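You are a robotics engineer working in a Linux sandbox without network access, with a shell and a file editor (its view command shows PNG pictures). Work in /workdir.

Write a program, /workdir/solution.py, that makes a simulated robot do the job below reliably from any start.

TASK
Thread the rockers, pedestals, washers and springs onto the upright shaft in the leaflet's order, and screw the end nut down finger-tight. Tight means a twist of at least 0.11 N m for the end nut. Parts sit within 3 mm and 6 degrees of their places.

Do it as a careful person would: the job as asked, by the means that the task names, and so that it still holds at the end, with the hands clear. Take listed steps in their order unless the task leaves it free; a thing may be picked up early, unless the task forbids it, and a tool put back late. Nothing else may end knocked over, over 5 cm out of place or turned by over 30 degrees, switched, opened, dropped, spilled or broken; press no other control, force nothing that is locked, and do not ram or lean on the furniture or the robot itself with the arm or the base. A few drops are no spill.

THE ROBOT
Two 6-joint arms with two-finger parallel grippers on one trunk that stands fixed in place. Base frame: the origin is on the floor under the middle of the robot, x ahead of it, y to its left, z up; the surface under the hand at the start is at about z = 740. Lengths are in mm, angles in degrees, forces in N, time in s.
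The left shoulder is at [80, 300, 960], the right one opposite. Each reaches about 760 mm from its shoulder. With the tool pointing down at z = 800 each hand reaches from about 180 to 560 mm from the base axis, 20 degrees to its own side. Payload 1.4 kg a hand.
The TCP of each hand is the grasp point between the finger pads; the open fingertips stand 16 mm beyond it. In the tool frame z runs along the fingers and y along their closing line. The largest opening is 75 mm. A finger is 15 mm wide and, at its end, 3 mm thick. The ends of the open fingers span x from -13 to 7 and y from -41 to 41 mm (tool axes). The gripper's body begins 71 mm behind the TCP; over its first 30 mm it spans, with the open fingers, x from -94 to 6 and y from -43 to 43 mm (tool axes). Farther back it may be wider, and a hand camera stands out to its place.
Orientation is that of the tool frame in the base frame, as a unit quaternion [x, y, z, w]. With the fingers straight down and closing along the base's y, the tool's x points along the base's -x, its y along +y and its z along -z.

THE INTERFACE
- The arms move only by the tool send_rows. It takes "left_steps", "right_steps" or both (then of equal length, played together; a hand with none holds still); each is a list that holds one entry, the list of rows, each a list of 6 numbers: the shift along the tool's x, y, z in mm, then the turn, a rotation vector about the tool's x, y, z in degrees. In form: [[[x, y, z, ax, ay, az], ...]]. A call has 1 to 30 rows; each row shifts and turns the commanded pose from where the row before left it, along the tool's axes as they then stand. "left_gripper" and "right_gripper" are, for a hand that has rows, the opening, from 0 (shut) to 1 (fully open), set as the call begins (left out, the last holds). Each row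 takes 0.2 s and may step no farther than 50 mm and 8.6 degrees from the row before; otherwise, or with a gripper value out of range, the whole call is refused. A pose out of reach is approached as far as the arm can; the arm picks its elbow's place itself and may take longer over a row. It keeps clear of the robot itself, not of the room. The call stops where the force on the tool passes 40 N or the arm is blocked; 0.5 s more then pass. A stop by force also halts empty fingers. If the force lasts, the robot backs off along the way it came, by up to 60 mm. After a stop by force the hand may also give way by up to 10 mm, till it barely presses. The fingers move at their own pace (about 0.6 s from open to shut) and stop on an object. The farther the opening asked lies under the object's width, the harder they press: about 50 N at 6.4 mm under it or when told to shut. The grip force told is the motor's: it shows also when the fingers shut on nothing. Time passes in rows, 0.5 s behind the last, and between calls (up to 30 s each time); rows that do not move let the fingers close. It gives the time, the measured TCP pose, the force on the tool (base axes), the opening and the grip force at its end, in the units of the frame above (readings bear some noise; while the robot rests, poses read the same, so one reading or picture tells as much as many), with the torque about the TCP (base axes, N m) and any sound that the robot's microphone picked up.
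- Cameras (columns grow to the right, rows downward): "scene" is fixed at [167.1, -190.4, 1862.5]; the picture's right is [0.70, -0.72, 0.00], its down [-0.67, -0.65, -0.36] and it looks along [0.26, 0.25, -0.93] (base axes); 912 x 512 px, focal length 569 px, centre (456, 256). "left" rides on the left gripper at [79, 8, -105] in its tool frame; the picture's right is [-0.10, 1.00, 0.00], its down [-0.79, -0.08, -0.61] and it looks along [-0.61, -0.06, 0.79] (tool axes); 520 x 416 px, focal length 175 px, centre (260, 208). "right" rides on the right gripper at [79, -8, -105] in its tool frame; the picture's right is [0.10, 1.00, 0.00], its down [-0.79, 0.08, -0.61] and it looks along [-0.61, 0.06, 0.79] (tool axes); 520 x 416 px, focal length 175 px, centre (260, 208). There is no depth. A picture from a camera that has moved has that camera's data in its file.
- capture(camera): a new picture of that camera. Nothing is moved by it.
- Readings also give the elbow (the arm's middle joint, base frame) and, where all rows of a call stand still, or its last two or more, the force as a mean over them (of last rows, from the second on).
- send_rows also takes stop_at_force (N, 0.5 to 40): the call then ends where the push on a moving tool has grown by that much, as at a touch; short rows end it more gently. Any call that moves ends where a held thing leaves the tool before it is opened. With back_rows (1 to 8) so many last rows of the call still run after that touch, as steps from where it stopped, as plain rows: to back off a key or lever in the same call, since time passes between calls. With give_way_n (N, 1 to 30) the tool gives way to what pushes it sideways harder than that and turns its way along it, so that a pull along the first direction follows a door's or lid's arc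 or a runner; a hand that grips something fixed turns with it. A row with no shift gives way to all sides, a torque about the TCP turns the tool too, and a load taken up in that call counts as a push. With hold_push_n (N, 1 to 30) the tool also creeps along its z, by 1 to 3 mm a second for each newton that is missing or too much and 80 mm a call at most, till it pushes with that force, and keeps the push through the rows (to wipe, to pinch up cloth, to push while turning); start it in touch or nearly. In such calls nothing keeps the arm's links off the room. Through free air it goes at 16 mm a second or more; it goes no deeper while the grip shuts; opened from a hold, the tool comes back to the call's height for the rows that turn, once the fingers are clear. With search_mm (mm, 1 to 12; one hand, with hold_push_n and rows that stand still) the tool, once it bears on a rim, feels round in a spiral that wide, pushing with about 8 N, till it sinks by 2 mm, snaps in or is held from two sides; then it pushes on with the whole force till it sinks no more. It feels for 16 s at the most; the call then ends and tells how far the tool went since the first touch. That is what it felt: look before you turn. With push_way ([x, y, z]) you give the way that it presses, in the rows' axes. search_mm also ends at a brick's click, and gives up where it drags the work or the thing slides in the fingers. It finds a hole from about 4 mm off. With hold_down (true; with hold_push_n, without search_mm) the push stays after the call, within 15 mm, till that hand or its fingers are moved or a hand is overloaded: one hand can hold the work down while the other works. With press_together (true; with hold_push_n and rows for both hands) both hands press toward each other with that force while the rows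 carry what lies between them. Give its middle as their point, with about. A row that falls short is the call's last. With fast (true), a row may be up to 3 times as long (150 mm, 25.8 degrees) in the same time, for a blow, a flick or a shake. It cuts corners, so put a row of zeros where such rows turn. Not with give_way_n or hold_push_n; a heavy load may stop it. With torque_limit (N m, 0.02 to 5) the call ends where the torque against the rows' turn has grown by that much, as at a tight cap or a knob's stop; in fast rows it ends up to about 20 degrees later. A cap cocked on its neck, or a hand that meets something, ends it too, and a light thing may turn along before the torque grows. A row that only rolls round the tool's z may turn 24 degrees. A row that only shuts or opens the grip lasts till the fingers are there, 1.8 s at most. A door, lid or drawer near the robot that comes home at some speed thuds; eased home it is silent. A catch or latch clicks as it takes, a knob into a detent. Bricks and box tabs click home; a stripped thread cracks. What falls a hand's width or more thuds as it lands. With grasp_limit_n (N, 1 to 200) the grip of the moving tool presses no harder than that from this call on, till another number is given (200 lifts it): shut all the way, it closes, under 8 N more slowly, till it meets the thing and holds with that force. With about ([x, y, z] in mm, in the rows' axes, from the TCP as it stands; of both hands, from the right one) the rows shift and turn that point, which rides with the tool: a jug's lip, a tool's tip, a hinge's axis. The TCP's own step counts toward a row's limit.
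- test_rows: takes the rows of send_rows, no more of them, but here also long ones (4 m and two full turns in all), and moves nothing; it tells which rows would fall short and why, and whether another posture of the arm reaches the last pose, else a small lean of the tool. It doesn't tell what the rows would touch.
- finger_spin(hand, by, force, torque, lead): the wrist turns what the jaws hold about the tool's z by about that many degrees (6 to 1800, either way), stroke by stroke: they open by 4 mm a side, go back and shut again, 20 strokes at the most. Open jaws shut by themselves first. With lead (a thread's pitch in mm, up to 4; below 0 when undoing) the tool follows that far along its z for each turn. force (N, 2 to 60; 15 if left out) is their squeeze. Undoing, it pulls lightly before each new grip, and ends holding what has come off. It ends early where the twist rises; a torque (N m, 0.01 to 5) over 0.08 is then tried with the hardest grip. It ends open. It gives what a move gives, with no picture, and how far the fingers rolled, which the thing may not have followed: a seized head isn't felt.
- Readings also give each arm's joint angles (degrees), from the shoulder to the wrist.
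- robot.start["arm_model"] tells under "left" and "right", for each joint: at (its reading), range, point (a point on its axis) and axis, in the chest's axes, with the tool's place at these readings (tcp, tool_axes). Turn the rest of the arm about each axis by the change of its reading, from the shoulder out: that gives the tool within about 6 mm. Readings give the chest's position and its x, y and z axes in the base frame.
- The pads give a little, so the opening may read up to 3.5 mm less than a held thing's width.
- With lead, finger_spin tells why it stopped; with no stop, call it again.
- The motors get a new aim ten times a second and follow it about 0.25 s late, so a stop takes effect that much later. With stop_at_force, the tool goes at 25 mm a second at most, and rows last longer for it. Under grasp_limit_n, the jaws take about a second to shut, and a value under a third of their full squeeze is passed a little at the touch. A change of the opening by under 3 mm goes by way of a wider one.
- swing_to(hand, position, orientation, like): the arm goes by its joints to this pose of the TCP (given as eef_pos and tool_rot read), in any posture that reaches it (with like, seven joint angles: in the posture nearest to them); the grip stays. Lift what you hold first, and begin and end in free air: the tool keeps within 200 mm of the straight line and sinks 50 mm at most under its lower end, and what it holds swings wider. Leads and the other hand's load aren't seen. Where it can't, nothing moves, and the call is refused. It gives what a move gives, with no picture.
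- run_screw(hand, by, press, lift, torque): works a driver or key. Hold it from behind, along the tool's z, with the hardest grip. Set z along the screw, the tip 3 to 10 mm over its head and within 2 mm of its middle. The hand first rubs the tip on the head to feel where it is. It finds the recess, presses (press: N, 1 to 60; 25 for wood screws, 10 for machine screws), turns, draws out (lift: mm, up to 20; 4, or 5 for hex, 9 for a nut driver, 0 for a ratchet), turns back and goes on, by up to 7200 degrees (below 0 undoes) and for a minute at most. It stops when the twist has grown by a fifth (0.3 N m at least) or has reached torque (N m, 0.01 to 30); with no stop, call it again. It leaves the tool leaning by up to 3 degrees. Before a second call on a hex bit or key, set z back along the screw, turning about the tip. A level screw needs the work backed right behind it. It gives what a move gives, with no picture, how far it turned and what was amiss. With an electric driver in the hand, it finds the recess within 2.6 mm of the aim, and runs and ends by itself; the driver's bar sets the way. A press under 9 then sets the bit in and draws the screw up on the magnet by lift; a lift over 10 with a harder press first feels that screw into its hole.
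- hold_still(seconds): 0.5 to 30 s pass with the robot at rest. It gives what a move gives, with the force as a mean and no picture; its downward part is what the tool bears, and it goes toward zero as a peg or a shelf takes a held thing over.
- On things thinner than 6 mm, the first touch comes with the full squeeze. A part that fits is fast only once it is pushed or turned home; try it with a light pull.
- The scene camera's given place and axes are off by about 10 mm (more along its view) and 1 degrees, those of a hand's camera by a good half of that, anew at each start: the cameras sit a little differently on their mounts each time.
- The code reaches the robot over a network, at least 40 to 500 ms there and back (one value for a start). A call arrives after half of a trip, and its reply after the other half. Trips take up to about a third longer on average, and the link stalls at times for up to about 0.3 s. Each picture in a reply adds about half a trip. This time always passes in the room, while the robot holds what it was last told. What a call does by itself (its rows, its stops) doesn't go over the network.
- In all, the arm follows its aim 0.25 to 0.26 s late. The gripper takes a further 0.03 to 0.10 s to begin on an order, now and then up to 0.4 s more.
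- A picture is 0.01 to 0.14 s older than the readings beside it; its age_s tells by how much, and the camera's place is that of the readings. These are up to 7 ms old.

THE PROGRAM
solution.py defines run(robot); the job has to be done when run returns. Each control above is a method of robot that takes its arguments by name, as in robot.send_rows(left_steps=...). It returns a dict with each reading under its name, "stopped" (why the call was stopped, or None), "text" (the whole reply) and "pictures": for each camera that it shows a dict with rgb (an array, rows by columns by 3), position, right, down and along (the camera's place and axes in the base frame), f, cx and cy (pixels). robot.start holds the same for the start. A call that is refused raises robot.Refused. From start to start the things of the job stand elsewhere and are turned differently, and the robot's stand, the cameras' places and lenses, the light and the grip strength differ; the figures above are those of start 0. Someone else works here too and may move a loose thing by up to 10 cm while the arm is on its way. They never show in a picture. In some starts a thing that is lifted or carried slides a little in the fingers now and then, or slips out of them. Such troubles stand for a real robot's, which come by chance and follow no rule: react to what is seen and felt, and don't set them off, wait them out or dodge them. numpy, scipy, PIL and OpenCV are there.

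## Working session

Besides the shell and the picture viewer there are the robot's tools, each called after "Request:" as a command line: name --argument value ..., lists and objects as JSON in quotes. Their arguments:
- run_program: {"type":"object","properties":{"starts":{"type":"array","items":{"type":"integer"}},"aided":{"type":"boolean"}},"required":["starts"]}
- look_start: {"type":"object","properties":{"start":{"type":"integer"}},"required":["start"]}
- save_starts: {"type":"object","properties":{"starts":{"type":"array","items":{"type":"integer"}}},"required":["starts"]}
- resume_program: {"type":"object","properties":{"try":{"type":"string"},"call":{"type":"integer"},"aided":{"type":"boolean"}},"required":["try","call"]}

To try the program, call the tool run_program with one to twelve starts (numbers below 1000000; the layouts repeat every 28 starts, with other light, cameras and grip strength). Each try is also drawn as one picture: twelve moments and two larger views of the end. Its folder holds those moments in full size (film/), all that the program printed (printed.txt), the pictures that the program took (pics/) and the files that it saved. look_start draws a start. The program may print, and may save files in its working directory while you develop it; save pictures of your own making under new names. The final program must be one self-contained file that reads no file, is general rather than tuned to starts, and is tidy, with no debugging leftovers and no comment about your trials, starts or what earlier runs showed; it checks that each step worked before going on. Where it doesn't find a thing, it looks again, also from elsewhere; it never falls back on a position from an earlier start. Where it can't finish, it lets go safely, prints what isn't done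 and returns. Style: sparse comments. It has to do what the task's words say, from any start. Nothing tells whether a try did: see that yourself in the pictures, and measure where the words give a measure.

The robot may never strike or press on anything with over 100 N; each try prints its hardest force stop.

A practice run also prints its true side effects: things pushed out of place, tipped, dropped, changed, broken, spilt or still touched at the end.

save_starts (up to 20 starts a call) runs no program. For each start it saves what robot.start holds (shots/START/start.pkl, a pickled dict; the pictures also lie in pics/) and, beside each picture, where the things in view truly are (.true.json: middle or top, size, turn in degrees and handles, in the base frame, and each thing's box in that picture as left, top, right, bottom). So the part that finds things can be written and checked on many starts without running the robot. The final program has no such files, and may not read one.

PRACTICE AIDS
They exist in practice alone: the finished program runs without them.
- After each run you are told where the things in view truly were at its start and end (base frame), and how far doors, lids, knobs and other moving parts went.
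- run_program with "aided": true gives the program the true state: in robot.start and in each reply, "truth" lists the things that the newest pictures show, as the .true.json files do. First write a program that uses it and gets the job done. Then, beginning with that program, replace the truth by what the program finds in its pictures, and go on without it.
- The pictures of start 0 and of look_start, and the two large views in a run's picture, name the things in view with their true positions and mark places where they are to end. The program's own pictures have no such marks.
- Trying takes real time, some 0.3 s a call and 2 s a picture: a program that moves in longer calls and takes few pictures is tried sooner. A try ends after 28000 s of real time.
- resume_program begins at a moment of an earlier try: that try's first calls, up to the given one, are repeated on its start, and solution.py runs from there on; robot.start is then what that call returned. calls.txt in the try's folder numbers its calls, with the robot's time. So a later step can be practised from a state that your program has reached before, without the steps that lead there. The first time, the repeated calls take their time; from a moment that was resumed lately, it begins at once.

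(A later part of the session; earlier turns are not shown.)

View /workdir/dev/nuts041.png

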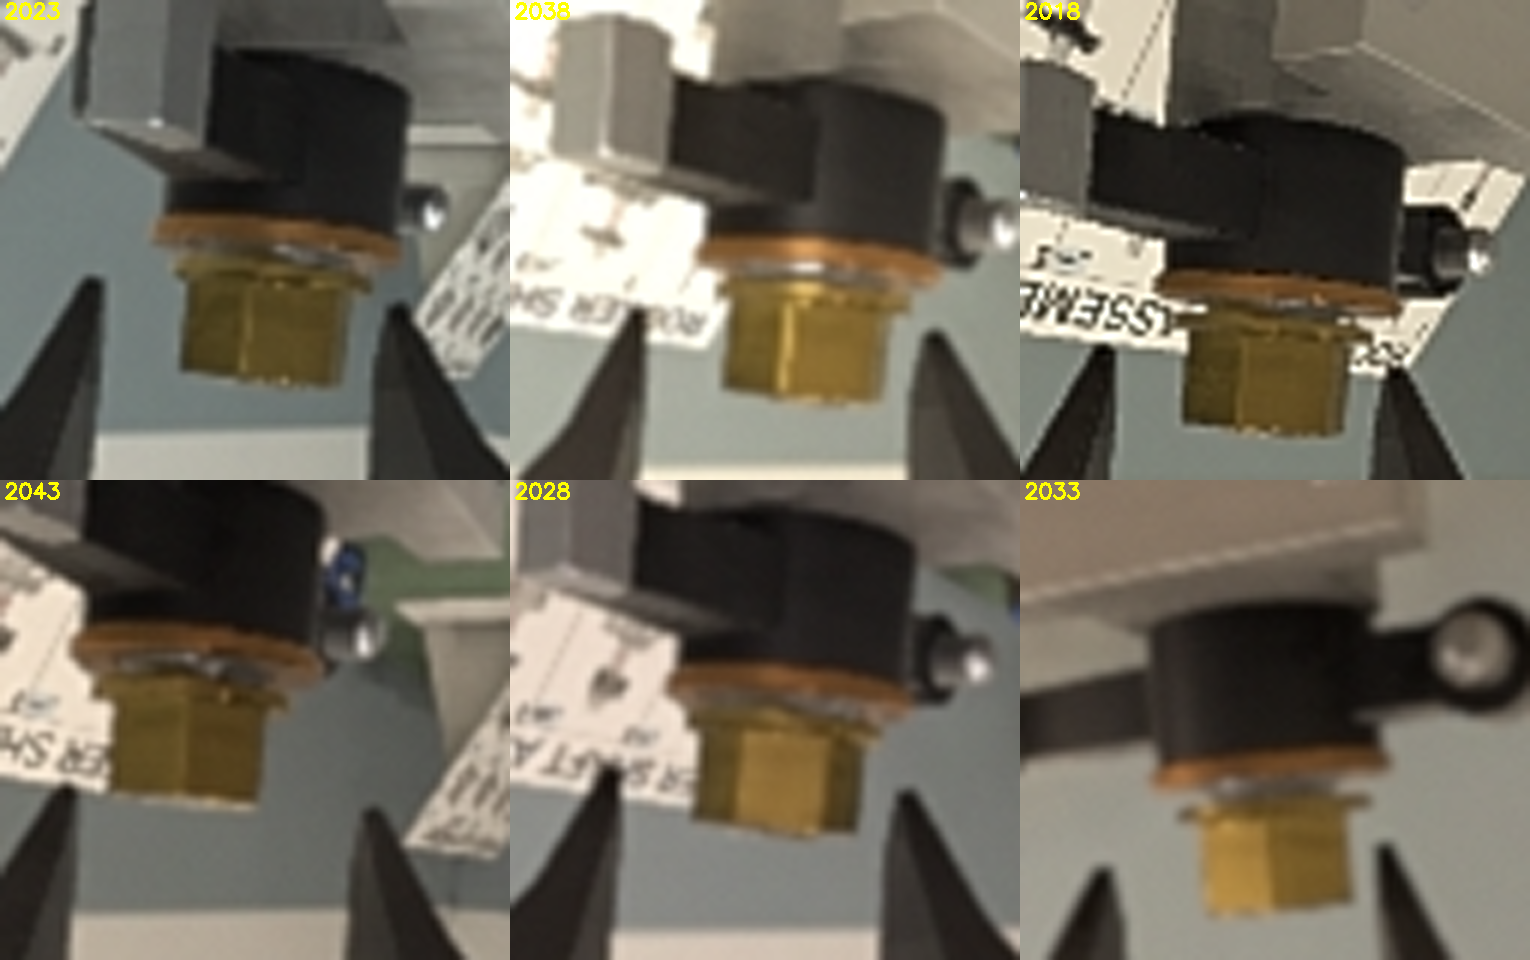

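```bash
cd /workdir && md5sum solution.py runs/041_start2018/solution.py runs/039_start2016/solution.py && grep -n -E "open\(|pickle|np\.load|imread|imwrite|truth|dbg|sleep" solution.py; grep -n "^import\|^from" solution.py; echo ---; grep -n "#" solution.py | cut -c1-150; echo ---; for d in runs/039_* runs/041_*; do echo "== $d"; grep -v -E "^The nut is down|^All parts" $d/printed.txt | cut -c1-170; done
```

```text
96d3cdcdf4bbf6b2b9ebd1dd96c64e49  solution.py
96d3cdcdf4bbf6b2b9ebd1dd96c64e49  runs/041_start2018/solution.py
96d3cdcdf4bbf6b2b9ebd1dd96c64e49  runs/039_start2016/solution.py
2:from contextlib import contextmanager, suppress
3:from copy import copy
4:from dataclasses import dataclass, field, replace
5:from itertools import product
7:import cv2
8:import numpy as np
9:from scipy.sparse.csgraph import dijkstra
10:from scipy.spatial import ConvexHull
11:from scipy.spatial.transform import Rotation
---
25:# ---------------------------------------------------------------- geometry
168:# ---------------------------------------------------------------- shapes
329:# ---------------------------------------------------------------- pictures
531:                # Rounded edges look a little smaller than they are.
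611:# ---------------------------------------------------------------- arms
772:        # Quick joints set the hand swinging, the more so the straighter the elbow is.
821:# ---------------------------------------------------------------- the bench
1016:# ---------------------------------------------------------------- survey
1060:        # The errors turn the hand far more than they shift its tip.
1376:# ---------------------------------------------------------------- grasps and plans
1589:        # Only a round part can pivot between the pads.
1746:# ---------------------------------------------------------------- handling parts
1817:        # One low picture tells the distance less well than all the earlier ones.
1892:        # A grip askew may or may not have turned the part, and a tipped part drops onto its base.
1944:# ---------------------------------------------------------------- screwing
2030:            # With open jaws the twist that is read is the joints' own friction.
2035:# ---------------------------------------------------------------- the job
2217:        # A rocker's ends stand out in front of the fingers.
---
== runs/039_start2016
Retrying, as the fingers didn't close on the inlet rocker
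== runs/039_start2021
== runs/039_start2026
Retrying, as the left arm stopped: stopped in row 4 (left hand): the held thing left the tool; the commanded pose is now the measured
== runs/039_start2031
Retrying, as the plain pedestal doesn't go onto the shaft
Retrying, as the plain pedestal doesn't go onto the shaft
Retrying, as the plain pedestal doesn't go onto the shaft
Retrying, as the right arm stopped: stopped in row 4 (right hand): the held thing left the tool; the commanded pose is now the measur
Retrying, as the fingers didn't close on the exhaust rocker
Retrying, as the left arm stopped: stopped in row 4 (left hand): the force on the tool passed its limit at 40 N (the readings are fro
Retrying, as the left arm stopped: stopped in row 4 (left hand): the held thing left the tool; the commanded pose is now the measured
Retrying, as the exhaust rocker has left the fingers
== runs/039_start2036
== runs/039_start2041
Retrying, as the left arm stopped: stopped in row 3 (left hand): the held thing left the tool; the commanded pose is now the measured
== runs/041_start2018
== runs/041_start2023
== runs/041_start2028
== runs/041_start2033
Retrying, as the left arm stopped: stopped in row 2 (left hand): the held thing left the tool; the commanded pose is now the measured
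== runs/041_start2038
== runs/041_start2043
```

```bash
cd /workdir && n=$(grep -n "The nut is down" solution.py | head -1 | cut -d: -f1); sed -n "$((n-125)),$((n+6))p" solution.py
```

```text
        if thing.name == "washer":
            plan = self.planner.restage(thing, [replace(self.plan, grasp=replace(grasp, tips=2.0))])
            if plan is not None:
                spot, yaw = plan.goal[0] + (2.0 - grasp.tips) * UP, plan.goal[1]
        self.put_down(spot, yaw)

    def drag(self, least):
        self.hover(45, least)
        arm, part, pull, (p, R) = self.arm, self.plan.thing, self.plan.goal, self.plan.pose
        arm.lower(p + 14 * UP, R, 8)
        arm.settle(p + 14 * UP, R, (1, 1, 2))
        self.bench.forget(part)
        arm.go((p, R), step=5)
        arm.go((p + pull, R), step=8)
        moved = replace(part, t=part.t + (arm.pose[0] - p) * [1, 1, 0])
        arm.go((p + pull + 25 * UP, R), (p + pull + HOVER * UP, R))
        self.survey.seek(moved)

    def handle(self, parts, attempt, threading=True):
        """One move toward having one of these parts in the hand, held so that it goes onto the shaft."""
        plan, least = self.planner.choose(parts, threading), 0.42 if attempt < 4 else 0.25
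        if plan is None:
            self.planner.tried = []
            self.bench.forget(parts[0])
            self.survey.seek(parts[0])
            raise Trouble(f"the {parts[0].kind} can't be reached")
        self.plan = plan
        if isinstance(plan.grasp, Hook):
            self.drag(least)
        else:
            self.pick(least)
            if plan.goal is not None:
                self.put_down(*plan.goal, plan.grasp.tumbled)

    def fetch(self, kind, attempt):
        parts = [thing for thing in self.bench.things if thing.kind == kind]
        wanted = Thing(shape_name(kind), UPRIGHT, self.bench.on_axis(TABLE), kind=kind)
        if parts:
            self.handle(parts, attempt)
        elif not any(self.survey.seek(wanted, height) for height in (210.0, 170.0, 250.0)):
            raise Lost(f"no {kind} is to be seen")


# ---------------------------------------------------------------- screwing

class Spanner:
    """Turns the nut with the fingers from the side, one flat at a stroke."""
    GRASP, TILT, ADVANCE, TIGHT = Grasp((0, 0), 0, 19, 7.0), 56, 0.22, 0.11

    def __init__(self, planner, arm, nut, shift):
        self.bench, self.arm, self.nut, self.shift = planner.bench, arm, nut, shift
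        middles = arm.side * np.arange(-70.0, 11, 5)
        ratings = [planner.at_shaft(arm, self.GRASP, middles + turn, TIP - 6, self.TILT) for turn in (-32, 32)]
        self.start = middles[np.min(ratings, 0).argmax()] + 30
        self.heading, self.twist = self.first_flats, 0.0

    @property
    def first_flats(self):
        """The heading that lays the pads on two flats with the most of a stroke ahead."""
        return self.start + 12 - (self.start + 12 - yaw_of(self.nut.R)) % 60

    @property
    def height(self):
        """How far the nut still has to go."""
        return self.nut.t[2] - SHOULDER

    def rise(self, by):
        self.nut.t[2] = np.clip(self.nut.t[2] + by, SHOULDER, TIP - 3)

    def pose(self, down=0.0, ahead=0.0):
        return self.GRASP.pose(self.nut.t + self.shift - down * UP, self.heading + ahead, self.TILT)

    def swing(self, heading, down=0.0):
        turn = heading - self.heading
        self.arm.go(*(self.pose(down, ahead) for ahead in np.linspace(0, turn, int(abs(turn) / 8) + 2)[1:]))
        self.heading = heading

    def measure(self, gain):
        view, R, t = self.arm.look(), yawed(self.heading), self.nut.t + self.shift
        tries = [view.track(self.nut.shape, R, t + up * UP, [0.7, 0.7, 0.6, 0.5, 0.5, 3]) for up in (-2.7, 0, 2.7)]
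        seen = max(tries, key=lambda seen: seen.support)
        if seen.support > 0.4:
            self.rise(gain * (seen.t[2] - self.nut.t[2]))

    def take(self, force):
        """Shuts the fingers on two flats: neither on the flange below them nor on the bare tip."""
        for _ in range(5):
            self.arm.settle(*self.pose(), (2, 2, 1.2))
            width = self.arm.grip(0, force)
            if 16.5 < width < 22.3:
                return True
            self.arm.grip(36)
            self.rise(2.0 if width > 19 else -2.5)
            self.arm.go(self.pose())
        return False

    def stroke(self, step):
        """Turns on by a flat at most; true if the nut stays behind and forces the jaws apart."""
        arm, end = self.arm, self.start - 60
        widths, stuck = [arm.width], False
        while self.heading > end + 1 and not stuck:
            self.swing(max(self.heading - step, end), 4.0 * (self.height > 7))
            widths.append(arm.width)
            self.twist = max(self.twist, arm.twist)
            stuck = max(min(widths) + 0.8, 19.9) < arm.width < 22.6
        self.nut.R = yawed(heading_of(arm.pose[1]) + 10 if stuck else self.heading)
        arm.grip(36)
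        self.rise(-self.ADVANCE)
        return stuck

    def run(self):
        """Runs the nut down lightly and tightens it; false if there is no nut to grip."""
        arm, firmly, friction = self.arm, 0, 0.0
        self.bench.travel(arm, *backed(*self.pose(), 50, 26), 36)
        arm.go(backed(*self.pose(), 0, 26))
        arm.lower(*self.pose())
        for count in range(90):
            if count % 5 == 4:
                self.measure(0.35)
            if not self.take(SNUG if firmly else LIGHT):
                return False
            stuck = self.stroke(6 if firmly else 15 if self.height < 3.5 or count > 30 else 30)
            if stuck and firmly:
                self.measure(0.5)
                if self.height < 4 and self.twist - friction > 1.5 * self.TIGHT:
                    print(f"The nut is down and holds against {self.twist - friction:.2f} N m.")
                    return True
            firmly = 3 if stuck else max(firmly - 1, 0)
            self.swing(self.first_flats)
            # With open jaws the twist that is read is the joints' own friction.
            self.twist, friction = 0.0, abs(arm.twist)
        raise Trouble("the nut doesn't run down")
```

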